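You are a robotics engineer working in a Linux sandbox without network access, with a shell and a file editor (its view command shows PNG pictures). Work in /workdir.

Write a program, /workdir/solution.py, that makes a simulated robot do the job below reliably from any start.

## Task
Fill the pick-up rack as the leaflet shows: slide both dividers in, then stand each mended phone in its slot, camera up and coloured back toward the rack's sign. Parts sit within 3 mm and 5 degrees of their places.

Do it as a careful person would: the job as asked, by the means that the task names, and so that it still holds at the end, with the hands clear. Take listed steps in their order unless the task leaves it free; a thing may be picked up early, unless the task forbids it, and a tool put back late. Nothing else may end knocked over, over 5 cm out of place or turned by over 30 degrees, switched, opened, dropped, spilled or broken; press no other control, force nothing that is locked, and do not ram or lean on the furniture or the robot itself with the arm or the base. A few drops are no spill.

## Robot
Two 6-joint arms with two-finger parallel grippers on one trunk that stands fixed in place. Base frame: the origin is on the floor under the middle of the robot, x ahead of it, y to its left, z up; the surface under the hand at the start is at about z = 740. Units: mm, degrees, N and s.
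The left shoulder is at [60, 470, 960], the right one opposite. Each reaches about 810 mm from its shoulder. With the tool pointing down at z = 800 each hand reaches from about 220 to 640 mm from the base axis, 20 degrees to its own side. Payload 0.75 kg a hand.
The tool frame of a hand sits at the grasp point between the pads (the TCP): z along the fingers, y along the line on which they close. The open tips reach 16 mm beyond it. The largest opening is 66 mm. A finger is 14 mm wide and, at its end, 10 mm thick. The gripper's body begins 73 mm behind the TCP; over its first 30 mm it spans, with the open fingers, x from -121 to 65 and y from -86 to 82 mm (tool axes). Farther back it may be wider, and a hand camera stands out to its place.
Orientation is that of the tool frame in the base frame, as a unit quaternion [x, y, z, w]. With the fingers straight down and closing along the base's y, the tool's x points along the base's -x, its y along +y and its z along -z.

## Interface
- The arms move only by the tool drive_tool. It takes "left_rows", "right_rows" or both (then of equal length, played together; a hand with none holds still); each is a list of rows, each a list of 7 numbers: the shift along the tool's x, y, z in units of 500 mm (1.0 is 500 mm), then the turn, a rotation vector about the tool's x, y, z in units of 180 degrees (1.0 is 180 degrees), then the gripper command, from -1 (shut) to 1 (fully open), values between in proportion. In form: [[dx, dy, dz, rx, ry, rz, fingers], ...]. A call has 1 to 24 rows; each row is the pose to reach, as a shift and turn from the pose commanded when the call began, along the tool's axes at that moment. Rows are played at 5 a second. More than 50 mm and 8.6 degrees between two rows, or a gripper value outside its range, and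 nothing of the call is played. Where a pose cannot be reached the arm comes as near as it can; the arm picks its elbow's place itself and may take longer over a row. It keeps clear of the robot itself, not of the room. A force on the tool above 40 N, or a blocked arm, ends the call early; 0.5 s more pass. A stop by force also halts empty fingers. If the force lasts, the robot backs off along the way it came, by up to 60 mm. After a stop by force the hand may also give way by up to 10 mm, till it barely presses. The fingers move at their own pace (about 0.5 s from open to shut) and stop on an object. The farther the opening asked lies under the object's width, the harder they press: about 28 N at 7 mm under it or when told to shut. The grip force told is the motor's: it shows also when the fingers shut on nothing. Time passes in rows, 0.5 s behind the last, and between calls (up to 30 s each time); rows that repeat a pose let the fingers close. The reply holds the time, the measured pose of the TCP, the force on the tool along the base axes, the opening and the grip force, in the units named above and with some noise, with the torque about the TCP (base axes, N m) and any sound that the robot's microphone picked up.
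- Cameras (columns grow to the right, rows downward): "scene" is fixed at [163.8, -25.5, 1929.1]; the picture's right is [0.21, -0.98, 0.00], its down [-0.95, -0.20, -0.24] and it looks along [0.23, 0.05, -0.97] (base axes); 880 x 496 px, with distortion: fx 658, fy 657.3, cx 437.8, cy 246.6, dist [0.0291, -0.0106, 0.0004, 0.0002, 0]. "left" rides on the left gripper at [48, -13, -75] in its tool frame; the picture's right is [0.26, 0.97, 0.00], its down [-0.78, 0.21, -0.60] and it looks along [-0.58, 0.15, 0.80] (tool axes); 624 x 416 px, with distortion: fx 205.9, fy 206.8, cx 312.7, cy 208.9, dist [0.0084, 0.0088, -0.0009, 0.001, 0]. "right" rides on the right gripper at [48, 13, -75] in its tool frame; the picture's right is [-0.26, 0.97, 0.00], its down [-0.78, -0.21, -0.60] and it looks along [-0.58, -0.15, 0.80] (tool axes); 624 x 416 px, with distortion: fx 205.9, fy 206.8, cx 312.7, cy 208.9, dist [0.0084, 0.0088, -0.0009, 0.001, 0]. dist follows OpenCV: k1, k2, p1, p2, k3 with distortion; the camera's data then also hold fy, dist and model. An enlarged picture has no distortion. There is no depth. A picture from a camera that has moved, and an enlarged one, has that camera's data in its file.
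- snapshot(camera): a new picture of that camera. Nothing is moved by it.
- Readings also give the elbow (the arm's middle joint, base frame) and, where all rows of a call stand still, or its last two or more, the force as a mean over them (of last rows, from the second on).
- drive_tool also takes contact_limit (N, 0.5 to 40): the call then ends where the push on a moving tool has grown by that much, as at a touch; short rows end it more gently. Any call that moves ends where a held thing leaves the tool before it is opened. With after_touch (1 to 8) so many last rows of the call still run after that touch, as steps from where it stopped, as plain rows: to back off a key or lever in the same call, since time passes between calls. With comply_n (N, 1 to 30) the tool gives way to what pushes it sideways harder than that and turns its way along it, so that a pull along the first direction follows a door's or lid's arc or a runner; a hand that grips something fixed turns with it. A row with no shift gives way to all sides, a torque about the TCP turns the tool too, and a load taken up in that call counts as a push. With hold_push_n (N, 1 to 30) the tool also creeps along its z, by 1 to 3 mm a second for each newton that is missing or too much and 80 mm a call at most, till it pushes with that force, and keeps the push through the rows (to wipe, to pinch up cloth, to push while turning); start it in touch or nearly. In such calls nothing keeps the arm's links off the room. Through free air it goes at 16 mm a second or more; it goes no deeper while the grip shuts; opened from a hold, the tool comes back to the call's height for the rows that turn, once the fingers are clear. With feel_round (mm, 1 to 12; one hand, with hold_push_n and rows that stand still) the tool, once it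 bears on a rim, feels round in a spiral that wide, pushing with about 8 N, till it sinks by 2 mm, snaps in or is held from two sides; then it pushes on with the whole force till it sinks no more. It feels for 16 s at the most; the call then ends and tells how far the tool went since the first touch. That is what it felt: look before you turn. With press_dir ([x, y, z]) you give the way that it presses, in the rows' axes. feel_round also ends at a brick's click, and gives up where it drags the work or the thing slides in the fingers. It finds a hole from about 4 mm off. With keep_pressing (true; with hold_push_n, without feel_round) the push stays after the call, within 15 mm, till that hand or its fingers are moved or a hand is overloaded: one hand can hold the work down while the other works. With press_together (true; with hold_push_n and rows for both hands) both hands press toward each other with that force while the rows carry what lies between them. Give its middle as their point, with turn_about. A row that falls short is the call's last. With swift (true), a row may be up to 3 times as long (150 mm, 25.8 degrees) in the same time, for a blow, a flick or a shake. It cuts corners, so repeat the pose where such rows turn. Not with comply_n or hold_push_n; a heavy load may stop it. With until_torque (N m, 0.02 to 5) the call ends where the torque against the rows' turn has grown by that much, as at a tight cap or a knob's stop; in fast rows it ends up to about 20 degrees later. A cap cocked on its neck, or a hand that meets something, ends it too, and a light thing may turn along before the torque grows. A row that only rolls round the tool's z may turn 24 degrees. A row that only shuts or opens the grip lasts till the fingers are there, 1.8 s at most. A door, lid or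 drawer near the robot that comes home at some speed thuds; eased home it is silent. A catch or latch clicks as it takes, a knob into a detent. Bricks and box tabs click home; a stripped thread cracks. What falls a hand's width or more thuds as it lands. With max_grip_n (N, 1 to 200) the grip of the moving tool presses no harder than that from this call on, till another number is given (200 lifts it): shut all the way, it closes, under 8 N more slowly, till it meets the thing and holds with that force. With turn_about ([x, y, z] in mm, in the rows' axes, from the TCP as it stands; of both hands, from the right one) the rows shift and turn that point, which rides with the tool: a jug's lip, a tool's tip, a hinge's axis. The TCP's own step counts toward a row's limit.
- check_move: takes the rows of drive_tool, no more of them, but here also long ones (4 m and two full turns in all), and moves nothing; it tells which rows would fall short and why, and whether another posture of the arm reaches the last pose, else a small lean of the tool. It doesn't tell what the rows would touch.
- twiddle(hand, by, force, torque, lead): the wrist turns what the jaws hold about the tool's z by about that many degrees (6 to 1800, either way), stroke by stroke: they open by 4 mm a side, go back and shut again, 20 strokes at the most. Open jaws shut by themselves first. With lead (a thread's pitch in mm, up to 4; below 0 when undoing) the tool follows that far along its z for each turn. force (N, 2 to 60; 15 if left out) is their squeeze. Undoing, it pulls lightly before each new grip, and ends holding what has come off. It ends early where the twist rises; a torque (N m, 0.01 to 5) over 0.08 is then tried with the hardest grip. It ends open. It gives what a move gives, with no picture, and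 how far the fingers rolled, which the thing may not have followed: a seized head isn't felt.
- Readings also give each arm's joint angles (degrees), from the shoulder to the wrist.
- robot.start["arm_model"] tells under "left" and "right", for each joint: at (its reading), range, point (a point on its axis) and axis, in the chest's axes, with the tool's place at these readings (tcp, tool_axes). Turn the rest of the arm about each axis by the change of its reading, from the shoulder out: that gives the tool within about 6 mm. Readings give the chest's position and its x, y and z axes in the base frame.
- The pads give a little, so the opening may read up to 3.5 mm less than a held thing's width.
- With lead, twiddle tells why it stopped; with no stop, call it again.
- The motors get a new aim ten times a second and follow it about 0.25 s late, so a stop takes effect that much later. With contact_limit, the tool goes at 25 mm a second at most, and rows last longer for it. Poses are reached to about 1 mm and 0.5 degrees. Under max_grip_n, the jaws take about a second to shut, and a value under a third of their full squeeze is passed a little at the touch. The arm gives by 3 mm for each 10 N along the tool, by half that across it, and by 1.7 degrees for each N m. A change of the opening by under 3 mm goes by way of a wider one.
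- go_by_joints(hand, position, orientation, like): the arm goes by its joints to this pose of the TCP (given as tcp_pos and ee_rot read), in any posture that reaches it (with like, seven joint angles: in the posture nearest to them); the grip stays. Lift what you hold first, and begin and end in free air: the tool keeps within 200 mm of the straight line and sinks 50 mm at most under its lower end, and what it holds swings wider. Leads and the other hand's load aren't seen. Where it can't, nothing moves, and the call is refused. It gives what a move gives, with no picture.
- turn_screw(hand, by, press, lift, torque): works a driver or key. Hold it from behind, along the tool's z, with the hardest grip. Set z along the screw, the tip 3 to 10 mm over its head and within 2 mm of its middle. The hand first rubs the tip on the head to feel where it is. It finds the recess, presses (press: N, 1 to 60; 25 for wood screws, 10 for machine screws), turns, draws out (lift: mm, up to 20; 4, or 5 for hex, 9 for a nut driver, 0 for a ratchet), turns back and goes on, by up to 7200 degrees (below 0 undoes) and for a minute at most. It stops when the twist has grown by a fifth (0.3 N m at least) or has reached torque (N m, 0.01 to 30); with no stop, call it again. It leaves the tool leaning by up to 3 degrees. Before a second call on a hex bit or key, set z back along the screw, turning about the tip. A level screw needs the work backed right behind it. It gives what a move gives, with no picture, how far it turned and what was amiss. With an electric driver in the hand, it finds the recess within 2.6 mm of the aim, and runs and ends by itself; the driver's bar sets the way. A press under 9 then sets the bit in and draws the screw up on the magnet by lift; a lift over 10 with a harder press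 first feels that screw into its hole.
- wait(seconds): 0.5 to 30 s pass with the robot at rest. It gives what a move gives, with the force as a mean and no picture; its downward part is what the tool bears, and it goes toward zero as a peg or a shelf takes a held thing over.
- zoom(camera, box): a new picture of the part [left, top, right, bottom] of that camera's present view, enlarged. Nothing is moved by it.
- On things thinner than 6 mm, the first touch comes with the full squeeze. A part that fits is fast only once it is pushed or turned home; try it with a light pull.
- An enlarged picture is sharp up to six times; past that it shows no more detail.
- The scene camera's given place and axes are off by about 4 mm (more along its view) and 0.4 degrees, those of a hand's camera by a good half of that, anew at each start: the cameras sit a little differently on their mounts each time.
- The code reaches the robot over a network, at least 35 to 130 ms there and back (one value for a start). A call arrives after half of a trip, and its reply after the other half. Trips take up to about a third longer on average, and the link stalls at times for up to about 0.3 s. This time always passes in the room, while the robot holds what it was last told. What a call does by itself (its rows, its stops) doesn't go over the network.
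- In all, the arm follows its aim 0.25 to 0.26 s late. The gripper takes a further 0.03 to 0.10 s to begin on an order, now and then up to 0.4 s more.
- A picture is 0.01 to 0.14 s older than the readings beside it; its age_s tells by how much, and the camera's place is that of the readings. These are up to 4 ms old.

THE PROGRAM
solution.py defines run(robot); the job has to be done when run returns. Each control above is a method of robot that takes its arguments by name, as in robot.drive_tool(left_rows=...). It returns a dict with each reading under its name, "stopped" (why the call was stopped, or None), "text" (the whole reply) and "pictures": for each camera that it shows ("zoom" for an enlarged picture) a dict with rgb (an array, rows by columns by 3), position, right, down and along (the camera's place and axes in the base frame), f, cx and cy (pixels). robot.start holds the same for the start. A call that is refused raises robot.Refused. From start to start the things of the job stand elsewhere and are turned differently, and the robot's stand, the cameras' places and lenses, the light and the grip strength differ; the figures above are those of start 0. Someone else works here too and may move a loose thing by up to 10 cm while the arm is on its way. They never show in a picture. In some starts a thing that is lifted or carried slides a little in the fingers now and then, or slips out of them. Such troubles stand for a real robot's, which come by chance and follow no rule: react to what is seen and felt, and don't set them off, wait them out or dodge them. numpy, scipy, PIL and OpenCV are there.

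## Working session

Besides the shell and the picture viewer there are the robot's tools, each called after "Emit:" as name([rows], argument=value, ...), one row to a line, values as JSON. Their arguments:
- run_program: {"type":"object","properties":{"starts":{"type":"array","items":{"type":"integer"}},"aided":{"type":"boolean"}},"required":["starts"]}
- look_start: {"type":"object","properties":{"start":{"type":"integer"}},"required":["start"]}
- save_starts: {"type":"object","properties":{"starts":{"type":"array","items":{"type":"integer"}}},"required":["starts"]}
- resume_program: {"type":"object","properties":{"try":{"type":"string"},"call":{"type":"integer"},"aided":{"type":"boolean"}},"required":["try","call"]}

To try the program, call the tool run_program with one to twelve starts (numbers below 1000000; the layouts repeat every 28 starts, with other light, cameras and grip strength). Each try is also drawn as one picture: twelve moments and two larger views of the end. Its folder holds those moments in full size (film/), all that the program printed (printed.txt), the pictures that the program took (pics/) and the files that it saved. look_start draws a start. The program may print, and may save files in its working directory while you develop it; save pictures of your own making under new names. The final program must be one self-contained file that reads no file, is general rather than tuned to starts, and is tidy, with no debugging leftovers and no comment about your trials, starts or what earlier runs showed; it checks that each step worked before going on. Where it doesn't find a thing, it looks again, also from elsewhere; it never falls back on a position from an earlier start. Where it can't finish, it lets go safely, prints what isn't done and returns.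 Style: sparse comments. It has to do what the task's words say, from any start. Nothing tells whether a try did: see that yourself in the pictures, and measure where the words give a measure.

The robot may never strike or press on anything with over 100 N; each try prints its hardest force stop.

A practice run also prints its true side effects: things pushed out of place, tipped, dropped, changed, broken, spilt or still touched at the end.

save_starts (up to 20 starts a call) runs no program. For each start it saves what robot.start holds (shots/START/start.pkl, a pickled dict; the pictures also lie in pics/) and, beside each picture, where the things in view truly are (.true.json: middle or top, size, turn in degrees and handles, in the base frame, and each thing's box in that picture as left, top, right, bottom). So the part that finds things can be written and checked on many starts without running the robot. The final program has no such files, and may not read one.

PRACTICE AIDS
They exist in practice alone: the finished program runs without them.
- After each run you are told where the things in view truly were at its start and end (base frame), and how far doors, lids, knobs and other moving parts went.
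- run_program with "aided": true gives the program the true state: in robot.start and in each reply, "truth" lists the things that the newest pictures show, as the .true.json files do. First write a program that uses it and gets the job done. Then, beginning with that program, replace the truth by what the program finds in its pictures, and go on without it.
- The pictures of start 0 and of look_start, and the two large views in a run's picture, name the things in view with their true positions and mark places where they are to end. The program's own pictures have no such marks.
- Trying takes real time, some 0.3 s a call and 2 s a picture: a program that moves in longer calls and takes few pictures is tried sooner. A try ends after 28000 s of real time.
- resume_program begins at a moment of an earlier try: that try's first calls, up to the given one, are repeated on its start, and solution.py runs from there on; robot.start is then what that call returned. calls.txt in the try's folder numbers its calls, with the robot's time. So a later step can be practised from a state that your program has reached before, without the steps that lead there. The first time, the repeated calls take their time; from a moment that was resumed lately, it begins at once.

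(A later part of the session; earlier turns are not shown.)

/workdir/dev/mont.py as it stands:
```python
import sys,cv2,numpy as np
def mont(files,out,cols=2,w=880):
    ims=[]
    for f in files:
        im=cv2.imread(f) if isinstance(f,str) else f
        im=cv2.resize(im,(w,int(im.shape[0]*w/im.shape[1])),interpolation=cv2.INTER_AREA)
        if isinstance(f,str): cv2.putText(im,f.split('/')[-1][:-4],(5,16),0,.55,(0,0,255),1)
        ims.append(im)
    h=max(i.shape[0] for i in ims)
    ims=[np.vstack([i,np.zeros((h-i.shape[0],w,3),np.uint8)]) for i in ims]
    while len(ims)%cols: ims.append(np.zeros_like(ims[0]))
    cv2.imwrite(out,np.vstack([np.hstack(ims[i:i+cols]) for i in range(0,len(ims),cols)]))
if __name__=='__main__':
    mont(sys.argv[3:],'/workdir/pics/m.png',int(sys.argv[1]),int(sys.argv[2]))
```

```bash
cd /workdir/dev; cat p3_arm.py dbg.py v.sh replay.py mk.sh
```

```text
# ---------------------------------------------------------------- arm geometry

SIDES = ("left", "right")
SHOULDER = {"left": np.array([60.0, 470, 960]), "right": np.array([60.0, -470, 960])}
MIRROR = {"left": np.array([-1, 1, 1, -1, 1, -1]), "right": np.ones(6)}
UPPER, FORE, HAND, BEND = 305.94, 300.0, 199.7, 11.31


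def turns(axis, angles):
    a = np.radians(angles)
    i, j = (axis + 1) % 3, (axis + 2) % 3
    R = np.zeros(np.shape(a) + (3, 3))
    R[..., axis, axis] = 1
    R[..., i, i] = R[..., j, j] = np.cos(a)
    R[..., j, i], R[..., i, j] = np.sin(a), -np.sin(a)
    return R


def links(side, q):
    """Elbow, wrist and tool pose for rows of six joint angles."""
    base = turns(2, q[..., 0])
    elbow = SHOULDER[side] + UPPER * (base @ turns(1, q[..., 1] + BEND))[..., 2]
    fore = base @ turns(1, q[..., 1] + q[..., 2])
    wrist = elbow + FORE * fore[..., 2]
    T = np.zeros(q.shape[:-1] + (4, 4))
    T[..., :3, :3] = fore @ turns(2, q[..., 3]) @ turns(1, q[..., 4]) @ turns(2, q[..., 5])
    T[..., :3, 3] = wrist + HAND * T[..., :3, 2]
    T[..., 3, 3] = 1
    return elbow, wrist, T


def forward(side, q):
    return links(side, q)[2]


def inverse(side, T):
    """Joint angles with the wrist bent forward; out of reach, the elbow comes out straight."""
    w = T[..., :3, 3] - HAND * T[..., :3, 2] - SHOULDER[side]
    d = np.linalg.norm(w, axis=-1)
    elbow = np.arccos(np.clip((d * d - UPPER ** 2 - FORE ** 2) / (2 * UPPER * FORE), -1, 1))
    lean = np.arccos(w[..., 2] / d) - np.arctan2(FORE * np.sin(elbow), UPPER + FORE * np.cos(elbow))
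    swing = np.arctan2(w[..., 1], w[..., 0])
    fore = turns(2, np.degrees(swing)) @ turns(1, np.degrees(lean + elbow))
    M = fore.swapaxes(-1, -2) @ T[..., :3, :3]
    q = [swing, lean, elbow, np.arctan2(M[..., 1, 2], M[..., 0, 2]), np.arccos(np.clip(M[..., 2, 2], -1, 1)),
         np.arctan2(M[..., 2, 1], -M[..., 2, 0])]
    return np.degrees(np.stack(q, -1)) + [0, -BEND, BEND, 0, 0, 0]


LOWEST, HIGHEST = np.array([-120, -95, 22, -168, 14, -169]), np.array([120, 68, 165, 168, 121, 169])
OPEN, PAD_X, TIP = 66.0, 3.5, 16.2
RAILS = [np.array([(x, y, z) for y, xs in ((0, (-38, 33)), (end, (-22, 22))) for x in xs for z in (-100, -73)])
         for end in (-82, 82)]
BODY = [box(33, 66, -29, 29, -97, -69), box(-41, 33, -24, 24, -130, -83), box(-120, -41, -32, 32, -140, -90),
        box(-38, 38, -42, 42, -165, -130)]
Hand = namedtuple("Hand", "solid fingers body")


@lru_cache(None)
def hand_model(opening):
    levels = (PAD_X - 6, PAD_X + 6, 3.5, TIP), (-27, 27, 28, -46), (-24, 24, 29, -73)
    tips, roots = ([np.array([(level[i], side * (opening / 2 + k * level[2]), level[3])
                              for i in (0, 1) for k in (0, 1) for level in pair]) for side in (-1, 1)]
                   for pair in (levels[:2], levels[1:]))
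    body = [lattice(piece, 30) for piece in roots + BODY] + [lattice(piece, (12, 40, 30)) for piece in RAILS]
    return Hand(Solid(tips + roots + RAILS + BODY), np.vstack([lattice(piece, (20, 30, 9)) for piece in tips]),
                np.vstack(body))


def strain(q):
    """How awkward postures are; infinite beyond the joints' ranges."""
    room = np.minimum(q - LOWEST, HIGHEST - q)
    cost = (np.clip(1 - room / [20, 9, 28, 25, 16, 25], 0, 1) ** 2) @ [3, 5, 10, 3, 4, 3]
    return np.where((room >= 0).all(-1), cost, np.inf)


# ================================================================ development only
import pickle, time, sys, traceback
np.set_printoptions(suppress=True, linewidth=200, precision=1)
DBG = SimpleNamespace(truth={}, log=[], n=0, calls=0, robot=None, t0=time.time(), last=None, save=True, job=None, rest={}, held=lambda: [a.load.colour + ' mended phone' for a in (DBG.job.arms if DBG.job else []) if a.load])
def _truth(thing, T=None):
    T = thing.pose if T is None else T
    if thing.solid is RACK: t = DBG.truth.get('pick-up rack'); z = 740
    elif thing.solid is PHONE: t = DBG.truth.get(thing.colour + ' mended phone'); z = t and t[0]['centre'][2]
    else: t = DBG.truth.get('rack divider')
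    if not t or T is None: return ''
    mid = apply(T, [0, 0, 48.5 if thing.solid is RACK else 52 if thing.solid is DIVIDER else 0])
    t = min(t, key=lambda a: np.linalg.norm(mid - a['centre']))
    return 'err %s yaw %.1f (tilt %.0f/%.0f)' % (mid - t['centre'], wrap(heading(T) - t['yaw']), np.degrees(np.arccos(min(1, abs(T[2, 2])))), t['tilt'])
class Spy:
    def __init__(s, r): s.r = r; s.start = r.start; s.Refused = r.Refused; s.take(r.start)
    def take(s, reply):
        new = {}
        for t in reply.get('truth') or []: new.setdefault(t['name'], []).append(t)
        for k, v in new.items():
            old = DBG.rest.setdefault(k, v)
            if k != 'rack divider' and 'mailer' not in k and k not in DBG.held() and np.linalg.norm(np.subtract(old[0]['centre'], v[0]['centre'])) + abs(wrap(old[0]['yaw'] - v[0]['yaw'])) * (v[0]['tilt'] < 45) > 3.5:
                print('  MOVED c%d' % DBG.calls, k, old[0]['centre'], old[0]['yaw'], '->', v[0]['centre'], v[0]['yaw'], 'tilt', v[0]['tilt']); DBG.rest[k] = v
            elif k in DBG.held(): DBG.rest[k] = v
        DBG.truth.update(new)
        if 'right_tcp_pos' in reply: DBG.last = reply
        return reply
    def __getattr__(s, name):
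        def call(**k):
            DBG.calls += 1
            r = s.take(getattr(s.r, name)(**k))
            if r.get('stopped'): print('  STOPPED', DBG.calls, r['stopped'])
            if name == 'drive_tool':
                DBG.log.append(dict(call=DBG.calls, args=k, reply={a: b for a, b in r.items() if a != 'pictures'}))
                if 'ound' in r['text'] or 'short' in r['text']: print('  TEXT', DBG.calls, [l for l in r['text'].split('\n') if 'ound' in l or 'short' in l])
            return r
        return call
def _draw(view, items, name):
    im = np.ascontiguousarray(np.clip(view.image[:, :, ::-1], 0, 255).astype(np.uint8))
    for solid, M, col in items:
        for p in view.edge_points(solid, M, 6)[1]: cv2.circle(im, tuple((p * 8).astype(int).tolist()), 7, col, -1, cv2.LINE_AA, 3)
    cv2.imwrite(name, im, [cv2.IMWRITE_JPEG_QUALITY, 88])
def _wrapfit(f, rack):
    def g(view, *a):
        fit = f(view, *a); solid, guess = (RACK, a[0]) if rack else a[:2]
        DBG.n += 1
        DBG.fit = 'f%03d' % DBG.n
        if DBG.save:
            _draw(view, [(solid, guess, (255, 0, 0)), (solid, fit.M, (0, 0, 255))], 'f%03d_c%03d.jpg' % (DBG.n, DBG.calls))
        kind = 'R' if rack else 'P' if solid is PHONE else 'D' if solid is DIVIDER else solid.corners
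        DBG.log.append(dict(call=DBG.calls, n=DBG.n, kind=kind, args=a if rack else a[1:], fit=tuple(fit), T=view.T, told=view.told, q=view.q, camera=view.camera,
                            gain=view.gain, f=view.f, c=view.c, blockers=[('R' if s is RACK else s.corners, M) for s, M in view.blockers]))
        return fit
    return g
fit_outline, fit_rack = _wrapfit(fit_outline, False), _wrapfit(fit_rack, True)
_vi = View.__init__
def _vinit(s, picture, gain=np.float32(1)): _vi(s, picture, gain); s.gain = gain
View.__init__ = _vinit
_fit = Bench.fit
def _bfit(s, thing, view, T, root):
    fit = _fit(s, thing, view, T, root)
    x = ' plain %.2f end %.2f' % (plainness(view, fit.M), camera_end(view, fit.M)) if thing.solid is PHONE and thing.seat is None and thing not in [a.load for a in s.rig.arms.values()] else ''
    col = '' if thing.solid is RACK else ' col %.1f' % unlike(tone(view.colour_of(thing.solid, fit.M)), tone(COLOURS[thing.colour]))
    print('  %s c%d %s %s q %.2f%s%s d %s %s' % (DBG.fit, DBG.calls, view.camera, thing.name, fit.quality, col, x, untwist(inv(T) @ view.T @ fit.M), _truth(thing, view.T @ fit.M)))
    return fit
Bench.fit = _bfit
def _trace(cls, name, after=None):
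    f = getattr(cls, name)
    def g(s, *a, **k):
        c = DBG.calls
        if not after: print(' >', name, c, 't', DBG.last['t'], *[getattr(x, 'name', getattr(x, 'side', '')) for x in a])
        r = f(s, *a, **k)
        if after: after(s, c, r, *a, **k)
        return r
    setattr(cls, name, g)
def _line(s, c, r, arm, T, *a, **k):
    print('    line c%d' % DBG.calls, arm.side, 'off', untwist(inv(T) @ arm.tool()), 'F', np.array(DBG.last[arm.side + '_wrist_force']), 'w', arm.width, *([] if not (arm.load and arm.grasp.final and DBG.job) else ['foot', DBG.job.foot_error(arm.load, DBG.job.over(arm.load, (0, 0, 0))).mean(0)]))
def _go(s, c, r, arm, T, *a, **k):
    print('    go c%d-%d' % (c, DBG.calls), arm.side, 'at', T[:3, 3], 'q', arm.q.round(), 'off', untwist(inv(T) @ arm.tool()), 'w', arm.width)
def _grip(s, c, r, arm, o): print('    grip c%d' % DBG.calls, arm.side, o, 'w', arm.width, DBG.last[arm.side + '_grip_force'])
_trace(Rig, 'line', _line); _trace(Rig, 'grip', _grip)
if 'Job' in globals():
    _trace(Job, 'go', _go)
    _ji = Job.__init__
    def _jinit(s, r): _ji(s, r); DBG.job = s
    Job.__init__ = _jinit
    def _check(s, c, r, thing):
        x = ''
        T = DBG.truth.get('pick-up rack'); t = DBG.truth.get('rack divider' if thing.solid is DIVIDER else thing.colour + ' mended phone')
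        if T and t:
            R = pose(rz(T[0]['yaw']), [*T[0]['centre'][:2], 740]); want = apply(thing.place, [0, 0, 52 * (thing.solid is DIVIDER)])
            t = min(t, key=lambda a: np.linalg.norm(apply(inv(R), a['centre']) - want)); x = 'TRUE %s tilt %s' % (apply(inv(R), t['centre']) - want, t['tilt'])
        mid = [0, 0, 52 * (thing.solid is DIVIDER)]
        print('  CHECK', thing.name, apply(thing.seat, mid) - apply(thing.place, mid), '%.1f mm %.1f deg' % thing.error(), x)
    _trace(Job, 'check', _check)
    def _co(s, c, r, arm, thing, grasp, look): print('  HOLD', arm.side, 'wide' if grasp.width > 20 else 'flat', 'final' if grasp.final else '', 'tip', apply(arm.grasp.G, [PAD_X, 0, TIP]), 'dir', arm.grasp.G[:3, 2] * 10, 'q', arm.q.round())
    _trace(Job, 'close_on', _co)
    for _n in 'calibrate put_back pick hand_over insert seat straighten search recover final_check'.split():
        if hasattr(Job, _n): _trace(Job, _n)
_run = run if 'run' in globals() else None
def run(robot):
    out = sys.stdout; sys.stdout = open('dbg.txt', 'w', 1)
    try: (experiment if 'experiment' in globals() else _run)(Spy(robot))
    except Exception: traceback.print_exc(file=sys.stdout)
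    finally:
        sys.stdout.close(); sys.stdout = out
        print(''.join([l for l in open('dbg.txt') if not l.startswith(' ')][-14:]), end='')
        print('calls', DBG.calls, 'real', round(time.time() - DBG.t0), 'sim', DBG.last['t'])
        pickle.dump(DBG.log, open('log.pkl', 'wb'))
# compact trace: v.sh run from to
grep -v ' scene ' /workdir/runs/$1/dbg.txt | sed -e 's/  */ /g' -e 's/\[ /[/g' -e 's/ \]/]/g' -e 's/\. / /g' -e 's/\.\]/]/g' | awk -v a=$2 -v b=$3 '{ if (match($0, / c[0-9]+/)) c = substr($0, RSTART+2, RLENGTH-2)+0; if (c >= a && c <= b) print }' | cut -c1-${4:-170}
from dv import *
import json,glob,pickle
_pics={}
def entries(d): return [e for e in pickle.load(open(f'/workdir/runs/{d}/log.pkl','rb')) if 'fit' in e]
def view_of(d,e):
    if d not in _pics: _pics[d]=[(f[:-5],json.load(open(f))) for f in glob.glob(f"/workdir/runs/{d}/pics/*_zoom.json")]
    f,j=min(_pics[d],key=lambda p:abs(p[1]['f']-e['f'])+abs(p[1]['cx']-e['c'][0])+abs(e['told'][:3,3]-p[1]['position']).sum()); j=dict(j)
    assert abs(j['f']-e['f'])<.2
    j['rgb']=cv2.imread(f+'.png')[:,:,::-1]
    v=View(j,e['gain']); v.T=e['T']; v.q=e['q']; v.camera=e['camera']
    v.blockers=[(RACK if isinstance(s,str) else Solid(s),M) for s,M in e['blockers']]
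    return v
def solid_of(e): return {'R':RACK,'P':PHONE,'D':DIVIDER}[e['kind']] if isinstance(e['kind'],str) else Solid(e['kind'])
def refit(v,e): return fit_rack(v,*e['args']) if solid_of(e) is RACK else fit_outline(v,solid_of(e),*e['args'])
if __name__=='__main__':
    import sys
    d=sys.argv[1]; ims=[]
    for e in entries(d):
        if str(e['n']) in sys.argv[2:]:
            v=view_of(d,e); f=refit(v,e); s=solid_of(e)
            print(e['n'],'old %.2f new %.2f'%(e['fit'][1],f.quality),'col %.1f'%unlike(tone(v.colour_of(s,f.M)),tone(e['args'][-1])) if s is not RACK else '',untwist(inv(e['args'][0])@f.M),'sd',np.sqrt(np.diag(inv(f.information+1e-4*np.eye(6)))))
            im=draw(v,[(s,e['args'][0],(255,0,0)),(s,f.M,(0,0,255))],1); cv2.putText(im,str(e['n']),(5,20),0,.7,(0,0,255),2); ims.append(im)
    mont(ims,'/workdir/pics/m.png',3,600)
cd /workdir/dev; cat p[0-9]_*.py > S.py
if [ -n "$1" ]; then cat S.py dbg.py $( [ "$1" != job ] && echo $1 ) > ../solution.py; fi
```

```bash
cd /workdir/dev; sh v.sh 016_start1 315 352 190; ls /workdir/runs/016_start1 | grep -E "f22[0-9]|f23[0-9]"
```

```text
 line c315 left off [-1.4 0.8 -0.9 -0.1 -0.4 -0] F [-4.1 2.3 4.4] w 66.0
 line c316 left off [2.6 -1.1 1.1 -0 0.4 0.4] F [-20.6 9.7 4.7] w 66.0
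 grip c317 left 0 w 58.5 22.3
 HOLD left wide tip [0 1 -10.1] dir [0 -1.7 -9.9] q [-25 56 58 4 55 -15]
 line c318 left off [6 1.5 7.8 -0.4 1.1 0.6] F [7.9 -3.7 -9.7] w 58.5
 f209 c319 left blue phone q 0.88 col 1.0 d [0.1 -0.4 -0.3 -0.2 -0 0.2] err [-4.2 0 -2.2] yaw -0.2 (tilt 1/1)
 f210 c319 left blue phone q 0.88 col 1.0 d [0.1 -0.4 -0.3 -0.2 -0 0.2] err [-4.2 0 -2.3] yaw -0.2 (tilt 1/1)
 > hand_over 319 t 394.6 left
 go c319-320 left at [433.4 24.9 892] q [-35 42 75 -58 60 -74] off [-4.2 1.3 0 -0.1 -0.5 0.2] w 58.5
 f211 c321 left blue phone q 0.91 col 0.3 d [0 -0.2 -0.5 -0.2 -0.2 0.3] err [-2.9 -1.9 -1] yaw 0.1 (tilt 61/62)
 f212 c321 left blue phone q 0.91 col 0.3 d [0.1 -0.2 -0.5 -0.2 -0.1 0.3] err [-3 -1.9 -1] yaw 0.2 (tilt 61/62)
 grip c322 right 32.0 w 32.3 0.1
 go c322-323 right at [414.6 -35.3 993.9] q [46 22 76 17 55 58] off [4.6 1.7 -6.6 -0.5 0.2 0.3] w 32.3
 f213 c324 right blue phone q 0.78 col 0.2 d [-0.6 -2.1 -4.2 3.7 -0.2 0.4] err [-2.2 -3.6 -4.8] yaw 0.1 (tilt 65/62)
 line c325 right off [0.7 -0.1 1.5 0.1 -0.2 0.1] F [-13.2 -16.6 -4.2] w 32.3
 f214 c326 right blue phone q 0.73 col 0.9 d [-0.2 0.5 2.8 -3 -0.7 -0.1] err [-1.3 -1.4 -3.2] yaw -0.5 (tilt 62/62)
 line c327 right off [3.3 6.2 -7.6 -0.8 -0.1 -0.3] F [14.9 17.2 1.8] w 32.3
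 line c328 right off [1.9 -3.3 4.7 0.5 0.2 0] F [-4.4 -3.5 2] w 32.3
 line c329 right off [0.5 0.7 -3.2 -0.1 0.2 0.2] F [9.4 11.5 -2.5] w 32.3
 line c330 right off [-0.7 1.3 0.2 -0.2 0 0] F [-11.9 -13.6 -1.1] w 32.3
 line c331 right off [0.2 -1.4 1.1 0 -0 -0.1] F [-11.9 -13.7 0.1] w 32.3
 grip c332 right 0 w 8.2 22.6
 HOLD right flat final tip [0.2 36.9 0] dir [-0 -10 -0] q [47 33 71 17 50 59]
 grip c333 left 66.0 w 66.1 0.0
 line c334 left off [0.5 0.1 1.9 -0.3 0.1 0] F [18.1 -11.4 -3.7] w 66.1
 f215 c335 right blue phone q 0.69 col 1.2 d [0.9 0.7 -0.6 0.3 0 -0.1] err [-1.9 -1.9 -2.2] yaw 0.5 (tilt 62/62)
 f216 c335 right blue phone q 0.68 col 1.2 d [1.2 1.8 -0.5 0.2 -0 -0.1] err [-2.4 -2 -1.2] yaw 0.4 (tilt 62/62)
 > insert 335 t 417.7 blue phone
 go c335-336 left at [290 700 1030] q [45 -6 103 1 82 2] off [0.2 -0.9 -1.3 0.2 0.1 0] w 66.1
 go c336-338 right at [550.4 -235.8 974.6] q [24 43 41 3 96 -93] off [0.4 -0.7 7.1 -0.5 -0.2 0.5] w 8.2
 f217 c339 right blue phone q 0.40 col 3.1 d [0.6 0.5 -0.6 -0 -0.1 0.9] err [-1.6 1.7 -1.1] yaw 0.2 (tilt 89/89)
 f218 c339 right blue phone q 0.42 col 3.0 d [1.6 4.5 -0 0.2 -0.2 0.3] err [-1.6 0.5 2.9] yaw 0.1 (tilt 89/89)
 f219 c340 right blue phone q 0.17 col 4.6 d [-11.6 0.5 1.9 -0.1 0.5 -2.2] err [13.4 -34.8 21.2] yaw 7.1 (tilt 88/89)
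 f220 c340 right blue phone q 0.16 col 4.4 d [-7.7 0.8 1.6 -0 0.3 1.1] err [10.5 -28.2 12.3] yaw 2.9 (tilt 89/89)
 f221 c340 right blue phone q 0.19 col 3.5 d [-11.3 1.5 1 0.1 0 -0.2] err [4.5 -14.7 1.1] yaw 1.2 (tilt 89/89)
 f222 c340 right blue phone q 0.39 col 3.7 d [-14.3 -6 0.2 0.6 -0.1 -15.4] err [-1.3 -1.2 -10.6] yaw 0.4 (tilt 90/89)
 f223 c340 right blue phone q 0.49 col 3.6 d [1.9 -6.8 0.1 0.7 -0 -0.5] err [-1.8 0.2 -9.4] yaw 0.3 (tilt 90/89)
 f224 c340 right blue phone q 0.51 col 2.5 d [10 5.8 -0.1 0.2 0.3 15.1] err [-3.6 5 2.1] yaw 0.5 (tilt 89/89)
 f225 c340 right blue phone q 0.34 col 2.4 d [17.9 6.7 -0.5 -0 0.1 22.2] err [-6 10.8 1.3] yaw 0.2 (tilt 89/89)
 f226 c340 right blue phone q 0.21 col 0.9 d [4.8 9.2 -0.2 -0 0.2 7.4] err [-13.2 26.2 19.6] yaw -0.8 (tilt 89/89)
 f227 c340 right blue phone q 0.39 col 1.1 d [3.5 6 -0.2 0.1 -0 -5.2] err [-16.8 34.3 30.9] yaw -12.9 (tilt 89/89)
 f228 c341 right rack q 0.66 d [1 1.2 2.1 0.5 -0.5 0.2] err [-0.4 0.3 4.4] yaw 0.2 (tilt 0/0)
 line c342 right off [-0.6 -1.2 2.2 0.1 -0.3 -0.4] F [26 11.5 1.7] w 8.2 foot [-0.9 1.4 54.7]
 line c343 right off [0.1 0.1 0.4 0.1 0.1 0.1] F [28.9 12.8 1.2] w 8.2 foot [0.4 0.2 56.6]
 line c344 right off [-1.6 0.7 0.5 -0.1 -0 -0.1] F [0.9 1.3 4.4] w 8.2 foot [-1.7 -1 40.4]
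 line c345 right off [-2.1 1 0.7 -0.2 -0.1 -0.2] F [3.6 2.4 5.4] w 8.2 foot [-2.3 -1.5 32.1]
 line c346 right off [-1.9 0.4 -0.7 0.1 -0.1 -0.1] F [3.3 2.3 5] w 8.2 foot [-2.1 -0.2 6.5]
 > seat 346 t 437.6 blue phone
 f229 c347 right blue phone q 0.20 col 2.9 d [0.6 0.3 -1.7 0.6 -0.2 -0] err [-2.3 5 2.4] yaw 0.1 (tilt 89/90)
 f230 c347 right blue phone q 0.34 col 3.1 d [3.9 6.7 -0.6 1.2 -0.6 4] err [-1.8 1.5 8.8] yaw -0.4 (tilt 88/90)
 f231 c348 right blue phone q 0.16 col 5.1 d [-8.5 1.7 2 -0.3 0.3 -1.7] err [9.3 -27.5 26.6] yaw 2.2 (tilt 90/90)
 f232 c348 right blue phone q 0.21 col 5.1 d [-9.3 -0.2 1.5 -0.1 0.1 -1.3] err [7.2 -21.9 14] yaw 0.5 (tilt 90/90)
 f233 c348 right blue phone q 0.24 col 5.2 d [-2.9 -12.7 1.3 0.2 0 7] err [8.2 -23.4 0.4] yaw 0.3 (tilt 90/90)
 f234 c348 right blue phone q 0.34 col 2.9 d [-6 4.9 -0.1 -0.1 -0 -10.1] err [-1.5 -0.5 7.9] yaw 0.3 (tilt 90/90)
 f235 c348 right blue phone q 0.36 col 3.1 d [4.9 2 0.1 0.1 -0.2 5.3] err [-2 0.3 5.1] yaw 0.1 (tilt 90/90)
 f236 c348 right blue phone q 0.31 col 4.5 d [12.3 -6.8 0.5 0.5 -0.1 10.1] err [-6.1 8.1 -5.1] yaw 0.2 (tilt 89/90)
 f237 c348 right blue phone q 0.19 col 2.9 d [13.8 1.2 0.2 -0.1 -0.2 19.6] err [-10 16.6 4.3] yaw 0.1 (tilt 90/90)
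 f238 c348 right blue phone q 0.28 col 3.8 d [23 3.1 1 0.3 0.4 9.8] err [-13.2 21.3 4.1] yaw 1.2 (tilt 89/90)
 f239 c348 right blue phone q 0.47 col 1.2 d [5.2 7.1 -0.1 0.1 -0.1 -1.8] err [-17.1 31.5 31.2] yaw 2.5 (tilt 90/90)
 f240 c349 right rack q 0.66 d [-0.2 1.2 0.6 0.5 0.1 -0] err [0.2 0.7 5] yaw 0.1 (tilt 1/0)
 MOVED c351 white mended phone [517.0, -165.0, 846.0] -64.0 -> [517.0, -160.0, 849.0] -64.0 tilt 89
 STOPPED 351 stopped in row 17 (right hand): the force on the tool passed its limit at 40 N (the readings are from after the stop); the commanded pose is now the measured one
 line c351 right off [43.8 -3.9 -20.3 1.4 -1.2 3.1] F [15.5 18.8 0.1] w 9.0 foot [-19.5 9.6 49.7]
 line c352 right off [43.9 -4.2 -20.6 1.9 -0.3 3.4] F [-12.7 3.2 31.7] w 9.1 foot [-18.5 10.5 50.1]
f220_c340.jpg
f221_c340.jpg
f222_c340.jpg
f223_c340.jpg
f224_c340.jpg
f225_c340.jpg
f226_c340.jpg
f227_c340.jpg
f228_c341.jpg
f229_c347.jpg
f230_c347.jpg
f231_c348.jpg
f232_c348.jpg
f233_c348.jpg
f234_c348.jpg
f235_c348.jpg
f236_c348.jpg
f237_c348.jpg
f238_c348.jpg
f239_c348.jpg
```

```bash
cd /workdir/runs/016_start1; python3 ../../dev/mont.py 3 620 f215_c335.jpg f217_c339.jpg f218_c339.jpg f229_c347.jpg f230_c347.jpg f239_c348.jpg
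```

```text
(no output)
```

View /workdir/pics/m.png

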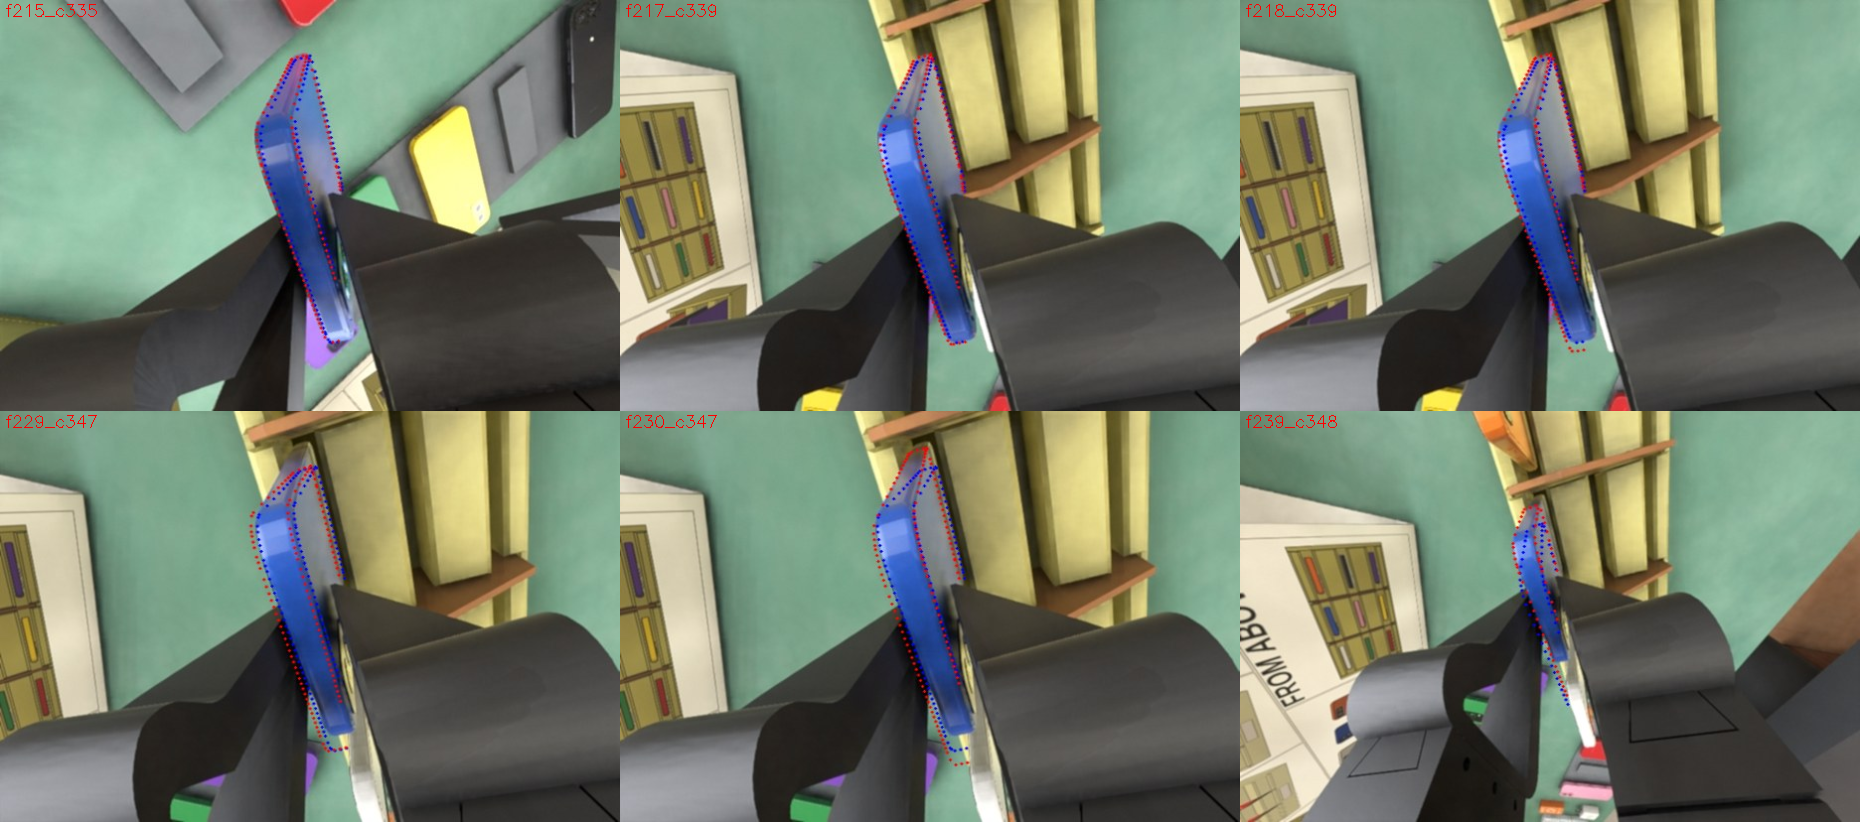

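```bash
cd /workdir/runs; for s in 1 5 10 9; do echo == $s; grep -E "CHECK|Trying|Leaving|Giving|Not parked" 016_start$s/dbg.txt | sed 's/  */ /g' | cut -c1-130 | head -24; done
```

```text
== 1
Trying again: the right divider is not where it was.
 CHECK right divider [1.2 0.6 0.1] 1.5 mm 0.9 deg TRUE [-0.1 0.9 0. ] tilt 0
 CHECK left divider [0.9 0.2 0.4] 1.1 mm 0.8 deg TRUE [-0.3 0.5 0. ] tilt 0
 CHECK orange phone [ 0.3 -5.9 0. ] 5.9 mm 4.3 deg TRUE [-0.1 -3.8 0.5] tilt 95
 CHECK orange phone [-1.3 -0.2 0. ] 1.3 mm 0.6 deg TRUE [-1.1 1.1 -0.5] tilt 90
Trying again: the white phone has left the left hand.
 CHECK white phone [ 1. 0.3 -0. ] 1.0 mm 0.5 deg TRUE [ 0.7 0.3 -0.5] tilt 90
Trying again: the rack is not where it was.
Trying again: the rack is not where it was.
Trying again: the rack is not to be seen.
Trying again: the rack is not to be seen.
Trying again: the rack is not to be seen.
Leaving it for later: the rack is not to be seen.
Not parked: no way to lay the blue phone down.
== 5
 CHECK right divider [ 0.8 -0.6 0.3] 0.9 mm 0.6 deg TRUE [0.7 0.3 0. ] tilt 0
 CHECK left divider [ 1. 0.3 -0.2] 1.1 mm 0.9 deg TRUE [-0.2 0.5 0. ] tilt 0
 CHECK orange phone [-1.2 -1. -0.2] 1.6 mm 0.5 deg TRUE [-1.2 -1.6 -0.5] tilt 90
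 CHECK blue phone [-0.6 -0.7 -0. ] 0.9 mm 0.6 deg TRUE [ 0.4 -0.9 -0.5] tilt 90
 CHECK white phone [-0. -0.6 -0.2] 0.6 mm 0.7 deg TRUE [-0.5 -2.2 -0.5] tilt 90
 CHECK black phone [3.4 1. 0.1] 3.5 mm 1.2 deg TRUE [ 4.8 -0. -0.5] tilt 90
 CHECK black phone [0.6 0.1 0. ] 0.6 mm 0.7 deg TRUE [ 3.4 -0.3 -0.5] tilt 90
 CHECK pink phone [-1.8 1.8 -0.3] 2.6 mm 0.9 deg TRUE [-0.3 1.4 -0.5] tilt 90
 CHECK pink phone [ 0.4 -0.9 -0. ] 1.0 mm 0.8 deg TRUE [ 0.8 -0.5 -0.5] tilt 90
 CHECK green phone [-0.1 -2.1 0.1] 2.1 mm 0.8 deg TRUE [-0.6 -2.7 -0.5] tilt 90
 CHECK purple phone [-1.4 0.7 -0. ] 1.6 mm 0.4 deg TRUE [-0.3 -0.9 -0.5] tilt 90
Trying again: the rack is not where it was.
Trying again: the rack is not to be seen.
Trying again: the rack is not to be seen.
Trying again: the rack is not to be seen.
Trying again: the rack is not to be seen.
Leaving it for later: the rack is not to be seen.
== 10
 CHECK right divider [-0.1 0.1 0.4] 0.4 mm 0.2 deg TRUE [ 1.2 -0.6 0. ] tilt 0
 CHECK left divider [-0.2 0.3 1. ] 1.0 mm 0.5 deg TRUE [0.1 0.1 0. ] tilt 0
 CHECK orange phone [-0.1 0.2 0. ] 0.2 mm 0.2 deg TRUE [ 0.3 0.6 -0.5] tilt 90
 CHECK blue phone [ 0.1 0.6 -0.1] 0.6 mm 0.8 deg TRUE [-0. -0.6 -0.5] tilt 90
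 CHECK white phone [-1.3 -0.7 -0.3] 1.5 mm 0.4 deg TRUE [-1.3 -2.2 -0.5] tilt 90
 CHECK black phone [-0.1 0.9 0.1] 0.9 mm 0.7 deg TRUE [-0.1 -0.1 -0.5] tilt 90
Trying again: the fingers do not get round the pink phone.
 CHECK pink phone [-0.1 2.1 -0. ] 2.1 mm 1.0 deg TRUE [-0.5 -1.3 -0.5] tilt 90
Trying again: the green phone does not stand in its slot.
Trying again: the green phone is not to be seen.
Trying again: the green phone is not to be seen.
Trying again: the green phone is not to be seen.
Trying again: the green phone is not to be seen.
Leaving it for later: the green phone is not to be seen.
 CHECK purple phone [ 0.4 1.3 -0. ] 1.3 mm 0.5 deg TRUE [-0.4 -1.9 -0.5] tilt 90
Trying again: the rack is not where it was.
Trying again: the rack is not to be seen.
Trying again: the rack is not to be seen.
Trying again: the rack is not to be seen.
Trying again: the rack is not to be seen.
Leaving it for later: the rack is not to be seen.
Not parked: the yellow phone has left the right hand.
== 9
 CHECK right divider [ 0.7 -0.8 0.8] 1.4 mm 1.0 deg TRUE [-0.6 -0. 0. ] tilt 0
 CHECK left divider [0. 0.5 0.8] 0.9 mm 0.2 deg TRUE [-0.1 0.8 0. ] tilt 1
 CHECK orange phone [ 3.6 1.5 -0.1] 3.9 mm 0.6 deg TRUE [ 3.1 0.7 -0.5] tilt 90
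 CHECK orange phone [ 1.4 -0.5 0. ] 1.5 mm 0.6 deg TRUE [ 0.1 -1.9 -0.5] tilt 90
Trying again: the blue phone does not stand in its slot.
Trying again: the blue phone is not to be seen.
Trying again: the blue phone is not to be seen.
Trying again: the blue phone is not to be seen.
Trying again: the blue phone is not to be seen.
Leaving it for later: the blue phone is not to be seen.
 CHECK white phone [ 0.2 0.8 -0.3] 0.8 mm 0.4 deg TRUE [-0.3 -0.1 -0.5] tilt 90
Trying again: no way to take the black phone to its place.
Trying again: no way to take the black phone to its place.
Trying again: no way to take the black phone to its place.
Trying again: no way to take the black phone to its place.
Trying again: no way to take the black phone to its place.
Leaving it for later: no way to take the black phone to its place.
Trying again: the rack is not where it was.
Trying again: the rack is not to be seen.
Trying again: the rack is not to be seen.
Trying again: the rack is not to be seen.
Trying again: the rack is not to be seen.
Leaving it for later: the rack is not to be seen.
Not parked: no way to lay the pink phone down.
```

```bash
cd /workdir/runs; for s in 5 10 9; do echo == $s; grep -E "right rack q" 016_start$s/dbg.txt | awk '{printf "%s:%s ", $1, $6}' | fold -w 200; echo; done
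```

```text
== 5
f030:0.76 f032:0.72 f034:0.80 f035:0.80 f036:0.75 f079:0.65 f080:0.75 f090:0.74 f091:0.79 f105:0.71 f108:0.71 f111:0.70 f112:0.71 f126:0.70 f129:0.73 f132:0.72 f133:0.73 f147:0.75 f150:0.76 f153:0.78 
f154:0.74 f180:0.52 f181:0.52 f193:0.67 f205:0.65 f217:0.67 f229:0.66 f230:0.64 f232:0.57 f233:0.56 f236:0.64 f239:0.65 f242:0.65 f245:0.64 f246:0.53 f247:0.52 f261:0.57 f262:0.59 f265:0.56 f266:0.56 
f269:0.59 f270:0.60 f273:0.56 f274:0.56 f277:0.57 f278:0.58 f279:0.58 f280:0.51 f282:0.62 f285:0.59 f286:0.60 f289:0.61 f290:0.60 f291:0.61 f292:0.62 f306:0.77 f309:0.78 f312:0.79 f313:0.76 f334:0.57 
f335:0.60 f338:0.51 f339:0.51 f342:0.47 f343:0.52 f344:0.58 f345:0.64 f359:0.50 f360:0.54 f363:0.50 f364:0.48 f367:0.44 f368:0.47 
== 10
f030:0.68 f032:0.84 f034:0.82 f035:0.83 f036:0.80 f076:0.77 f077:0.82 f087:0.78 f088:0.79 f102:0.75 f105:0.76 f108:0.75 f109:0.76 f123:0.78 f126:0.75 f129:0.76 f130:0.77 f144:0.81 f147:0.78 f150:0.81 
f153:0.80 f154:0.82 f169:0.55 f170:0.59 f173:0.68 f176:0.67 f177:0.66 f212:0.59 f213:0.61 f216:0.61 f217:0.60 f220:0.62 f223:0.61 f224:0.62 f227:0.60 f228:0.60 f229:0.65 f261:0.59 f262:0.57 f274:0.55 
f275:0.55 f287:0.65 f299:0.66 f311:0.54 f312:0.58 f313:0.55 f314:0.56 f434:0.60 f435:0.66 f438:0.49 f439:0.48 f442:0.53 f443:0.56 f444:0.57 f445:0.60 f459:0.45 f460:0.47 f463:0.47 f464:0.46 f467:0.40 
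f468:0.39 
== 9
f029:0.70 f031:0.80 f033:0.82 f034:0.75 f035:0.80 f075:0.75 f076:0.75 f086:0.75 f087:0.81 f101:0.73 f104:0.74 f107:0.74 f110:0.74 f113:0.73 f114:0.75 f116:0.75 f119:0.73 f122:0.73 f123:0.76 f139:0.65 
f142:0.74 f145:0.73 f148:0.74 f151:0.73 f152:0.70 f229:0.76 f232:0.79 f235:0.80 f236:0.80 f300:0.57 f301:0.50 f304:0.46 f305:0.46 f308:0.44 f309:0.42 
```

```bash
cd /workdir/runs/016_start5; grep -E "f(180|265|277|342|359|367) " dbg.txt | sed 's/  */ /g'; python3 ../../dev/mont.py 3 640 f180_* f265_* f277_* f342_* f359_* f367_*
```

```text
 f180 c305 right rack q 0.52 d [-0.3 -0.5 2.2 -0.2 -0.1 -0. ] err [-0.9 0.1 2.9] yaw 0.4 (tilt 0/0)
 f265 c404 right rack q 0.56 d [-0.5 0.7 -0.6 0.1 0.1 0. ] err [-0.2 0.2 4.4] yaw 0.2 (tilt 1/0)
 f277 c419 right rack q 0.57 d [ 0.9 -0. 0.8 -0.2 -0.2 0. ] err [ 0.2 -0.8 4.3] yaw 0.3 (tilt 1/0)
 f342 c547 right rack q 0.47 d [-0.8 -1.5 -0.4 -0.1 0.3 0.1] err [-2.2 -0.6 2.9] yaw 0.1 (tilt 1/0)
 f359 c581 right rack q 0.50 d [ 2. -0.5 1.7 0.7 -0.1 -0.1] err [-1.9 -2. 5.1] yaw 0.1 (tilt 0/0)
 f367 c592 right rack q 0.44 d [-0.1 0.1 -0.8 0.3 0. -0. ] err [-2.1 -1.7 3.6] yaw 0.2 (tilt 1/0)
```

View /workdir/pics/m.png

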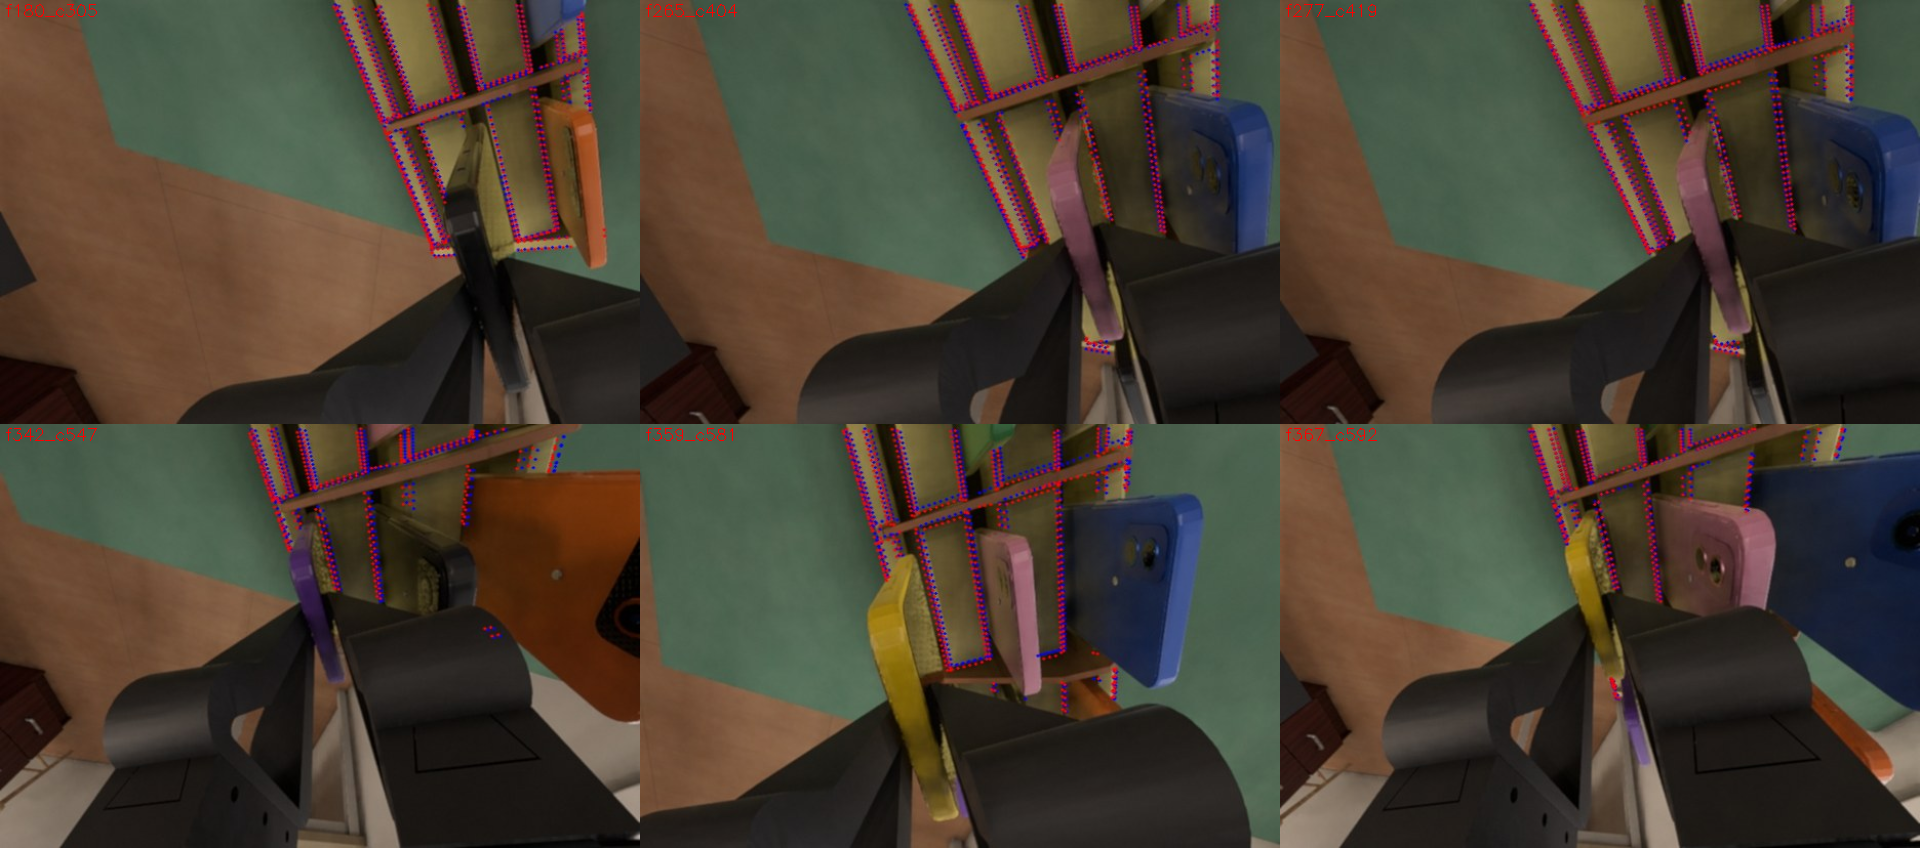

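```bash
cd /workdir/runs; for s in 5 10 9; do echo == $s; grep -E "scene rack q|MOVED.*rack" 016_start$s/dbg.txt | sed 's/  */ /g' | cut -c1-140 | head -14; done; grep -B3 "does not stand" 016_start10/dbg.txt 016_start9/dbg.txt | sed 's/  */ /g' | cut -c1-170
```

```text
== 5
 f001 c5 scene rack q 0.31 d [ -2.8 -0.1 -15.6 4. 1.5 1.7] err [ -4.8 -11.4 -15.3] yaw 179.7 (tilt 4/0)
 f002 c5 scene rack q 0.60 d [ 0.2 11.4 7. -0. -0.3 2. ] err [ 1.1 -5.9 7.5] yaw 0.0 (tilt 0/0)
 f003 c6 scene rack q 0.14 d [-14.1 -1.5 -4.2 -1. -2.4 -1.5] err [-6.4 73.3 -3.7] yaw 89.6 (tilt 3/0)
 f004 c6 scene rack q 0.29 d [-17.5 2. 3.6 0.6 1.1 -1.4] err [20.9 91.3 4.1] yaw -90.4 (tilt 1/0)
 f005 c7 scene rack q 0.13 d [20.1 -3.4 9. -0.9 -1. 4. ] err [279.1 239.7 9.5] yaw 150.0 (tilt 1/0)
 f006 c7 scene rack q 0.13 d [-19.1 0.5 10. -0.4 2.2 2.2] err [277.3 237.8 10.5] yaw -31.8 (tilt 2/0)
 f007 c8 scene rack q 0.11 d [-4.4 -4.3 8.3 0.6 -1.2 0.9] err [-65.3 914.9 8.8] yaw -127.1 (tilt 1/0)
 f008 c8 scene rack q 0.12 d [ 7.4 7.1 8.9 -0.2 0.4 4.4] err [-62.8 917.3 9.4] yaw 56.4 (tilt 0/0)
 f028 c20 scene rack q 0.65 d [-0.3 0. 0.5 0. 0.1 -0. ] err [ 1. -5.8 8. ] yaw -0.0 (tilt 0/0)
 f037 c35 scene rack q 0.64 d [-0.1 -0.7 2.9 0.1 0.1 0. ] err [-0.5 -0.3 3.4] yaw -0.1 (tilt 0/0)
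 f048 c54 scene rack q 0.66 d [-0.3 -0.9 3.6 0.1 0.1 0. ] err [-0.8 -0.2 4. ] yaw -0.1 (tilt 0/0)
 MOVED c127 pick-up rack [471.0, -333.0, 788.0] -56.0 -> [474.0, -331.0, 788.0] -56.0 tilt 0
 MOVED c593 pick-up rack [474.0, -331.0, 788.0] -56.0 -> [464.0, -277.0, 788.0] -66.0 tilt 0
 f369 c595 scene rack q 0.04 d [-3. 9.9 -3. 0.4 -0.4 1. ] err [ 13.3 -47.6 1.5] yaw 10.2 (tilt 1/0)
== 10
 f001 c5 scene rack q 0.38 d [-5.8 2.8 2.4 1.1 2.3 -0.9] err [6.3 1.3 2.9] yaw -179.9 (tilt 3/0)
 f002 c5 scene rack q 0.69 d [-0.7 -3.7 0.4 0.2 -0.1 -0.8] err [1.3 1.2 0.9] yaw 0.2 (tilt 0/0)
 f003 c6 scene rack q 0.12 d [ 3.1 -14.1 18.4 -0.8 0.1 -2.6] err [274.6 264.7 18.8] yaw 109.4 (tilt 1/0)
 f004 c6 scene rack q 0.14 d [ 3.2 -25.9 -4. 0.3 0.6 3.2] err [234.7 259.1 -3.5] yaw -64.8 (tilt 1/0)
 f005 c7 scene rack q 0.17 d [-14. -0.2 -1.9 0.5 -1. -0.8] err [-107.6 51.8 -1.4] yaw -179.8 (tilt 1/0)
 f006 c7 scene rack q 0.19 d [13.6 -1.5 0.5 0.2 1.2 -0.8] err [-108.7 49.8 0.9] yaw 0.2 (tilt 1/0)
 f007 c8 scene rack q 0.12 d [-5.1 10.9 -4.8 -0. -0.9 0.8] err [ 46.1 -101.4 -4.3] yaw 90.8 (tilt 1/0)
 f008 c8 scene rack q 0.09 d [ 5.1 -15.6 -7.7 0.5 0.8 -0.4] err [ 41.4 -99.2 -7.2] yaw -90.4 (tilt 1/0)
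 f028 c21 scene rack q 0.69 d [ 0.1 -0.1 -0.1 -0. -0. -0. ] err [1.3 1.2 0.8] yaw 0.2 (tilt 0/0)
 f037 c38 scene rack q 0.68 d [-0.2 0.2 0.3 0.3 0.1 -0. ] err [-0.9 0.7 0.5] yaw 0.2 (tilt 0/0)
 f048 c58 scene rack q 0.69 d [ 0.9 0.5 0.8 0.3 0.1 -0.2] err [0.1 0.5 0.9] yaw 0.0 (tilt 0/0)
 f181 c322 scene rack q 0.60 d [ 1. -0.3 -1.7 0.5 -0.4 0.1] err [0. 0.5 1.2] yaw 0.0 (tilt 0/0)
 f182 c322 scene rack q 0.60 d [ 1.1 -0.3 -2. 0.5 -0.5 0.1] err [0.1 0.5 0.9] yaw 0.0 (tilt 0/0)
 f183 c323 scene rack q 0.36 d [ 2.5 1.2 -8. -0.2 0.1 -1. ] err [-1.9 4.3 -7.5] yaw -180.0 (tilt 0/0)
== 9
 f001 c5 scene rack q 0.44 d [ 6.6 7.7 -31.2 4.7 0. -0.3] err [ 1.6 1.1 -30.9] yaw 179.7 (tilt 5/0)
 f002 c5 scene rack q 0.61 d [-2.7 -3. 9.4 -1.3 0. -0.5] err [ 5.7 -0.1 9.9] yaw -0.5 (tilt 1/0)
 f003 c6 scene rack q 0.10 d [-2.8 9.8 -4.7 -1.2 -0.8 2.3] err [350.5 181.4 -4.2] yaw 131.4 (tilt 1/0)
 f004 c6 scene rack q 0.05 d [15.6 -6. 4.2 0.3 1.6 1.5] err [354.7 167.7 4.7] yaw -49.5 (tilt 2/0)
 f005 c7 scene rack q 0.09 d [ 16.1 1.5 -12. 1.4 -0.8 -3.6] err [-108.8 95.5 -11.5] yaw -177.6 (tilt 2/0)
 f006 c7 scene rack q 0.16 d [-23.1 1.1 -6.2 -0.4 -4.4 -5.5] err [-117. 103.7 -5.9] yaw 0.5 (tilt 4/0)
 f007 c8 scene rack q 0.03 d [15.7 -7.6 12.6 0.2 -0.1 -0.3] err [173.8 950.1 13.1] yaw 60.7 (tilt 0/0)
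 f008 c8 scene rack q 0.03 d [-12.8 0.1 12.1 0.1 -0.2 -0.4] err [168.7 956.4 12.6] yaw -119.4 (tilt 0/0)
 f027 c20 scene rack q 0.75 d [ 2.4 -0.1 -4.5 1.3 -0.4 0.3] err [ 6.4 -2.4 5.4] yaw -0.2 (tilt 0/0)
 f036 c36 scene rack q 0.66 d [-0.3 -0.2 1. -0.1 -0. 0. ] err [ 3.1 -1.3 1.8] yaw -0.3 (tilt 0/0)
 f047 c55 scene rack q 0.65 d [-1.3 -0.7 0.4 -0.2 0. 0.2] err [ 2.2 -1. 1.3] yaw -0.1 (tilt 0/0)
 f154 c271 scene rack q 0.69 d [-4.1 -0. 6.7 -1.8 0.6 -0.2] err [1.5 1.9 6.8] yaw -0.3 (tilt 2/0)
 f166 c280 scene rack q 0.69 d [-0.2 0. 0.4 -0.1 0.1 -0. ] err [1.4 2.1 7.2] yaw -0.3 (tilt 2/0)
 f178 c289 scene rack q 0.70 d [ 0. 0. 0.1 0. -0. 0. ] err [1.4 2.1 7.3] yaw -0.3 (tilt 2/0)
016_start10/dbg.txt- f313 c460 right rack q 0.55 d [ 2.2 1. 1.4 -0.1 0.4 -0. ] err [ 1.1 -0.4 5.1] yaw -0.4 (tilt 1/0)
016_start10/dbg.txt- f314 c460 right rack q 0.56 d [ 1.9 1.2 1.4 0.1 0.7 -0.1] err [ 1.2 -0.4 5.2] yaw -0.4 (tilt 1/0)
016_start10/dbg.txt- f315 c461 right green phone q 0.14 col 5.0 d [-1.5 0. -1.2 1.5 0.7 0. ] err [2.3 1.2 4.8] yaw 0.3 (tilt 88/90)
016_start10/dbg.txt:Trying again: the green phone does not stand in its slot.
--
016_start9/dbg.txt- line c266 right off [-0.2 1.3 -0.9 -0.6 -0.5 0.4] F [ -0.3 -1.4 -10.7] w 66.0
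016_start9/dbg.txt- f152 c267 right rack q 0.70 d [-0.2 -0. -0.9 0.1 -0. -0. ] err [ 3.2 -1.7 0.2] yaw -0.0 (tilt 0/0)
016_start9/dbg.txt- f153 c268 right blue phone q 0.13 col 3.5 d [-0.8 -0.1 0.3 -0.1 1.4 0. ] err [ 2.6 -1.3 0.3] yaw 1.4 (tilt 90/90)
016_start9/dbg.txt:Trying again: the blue phone does not stand in its slot.
```

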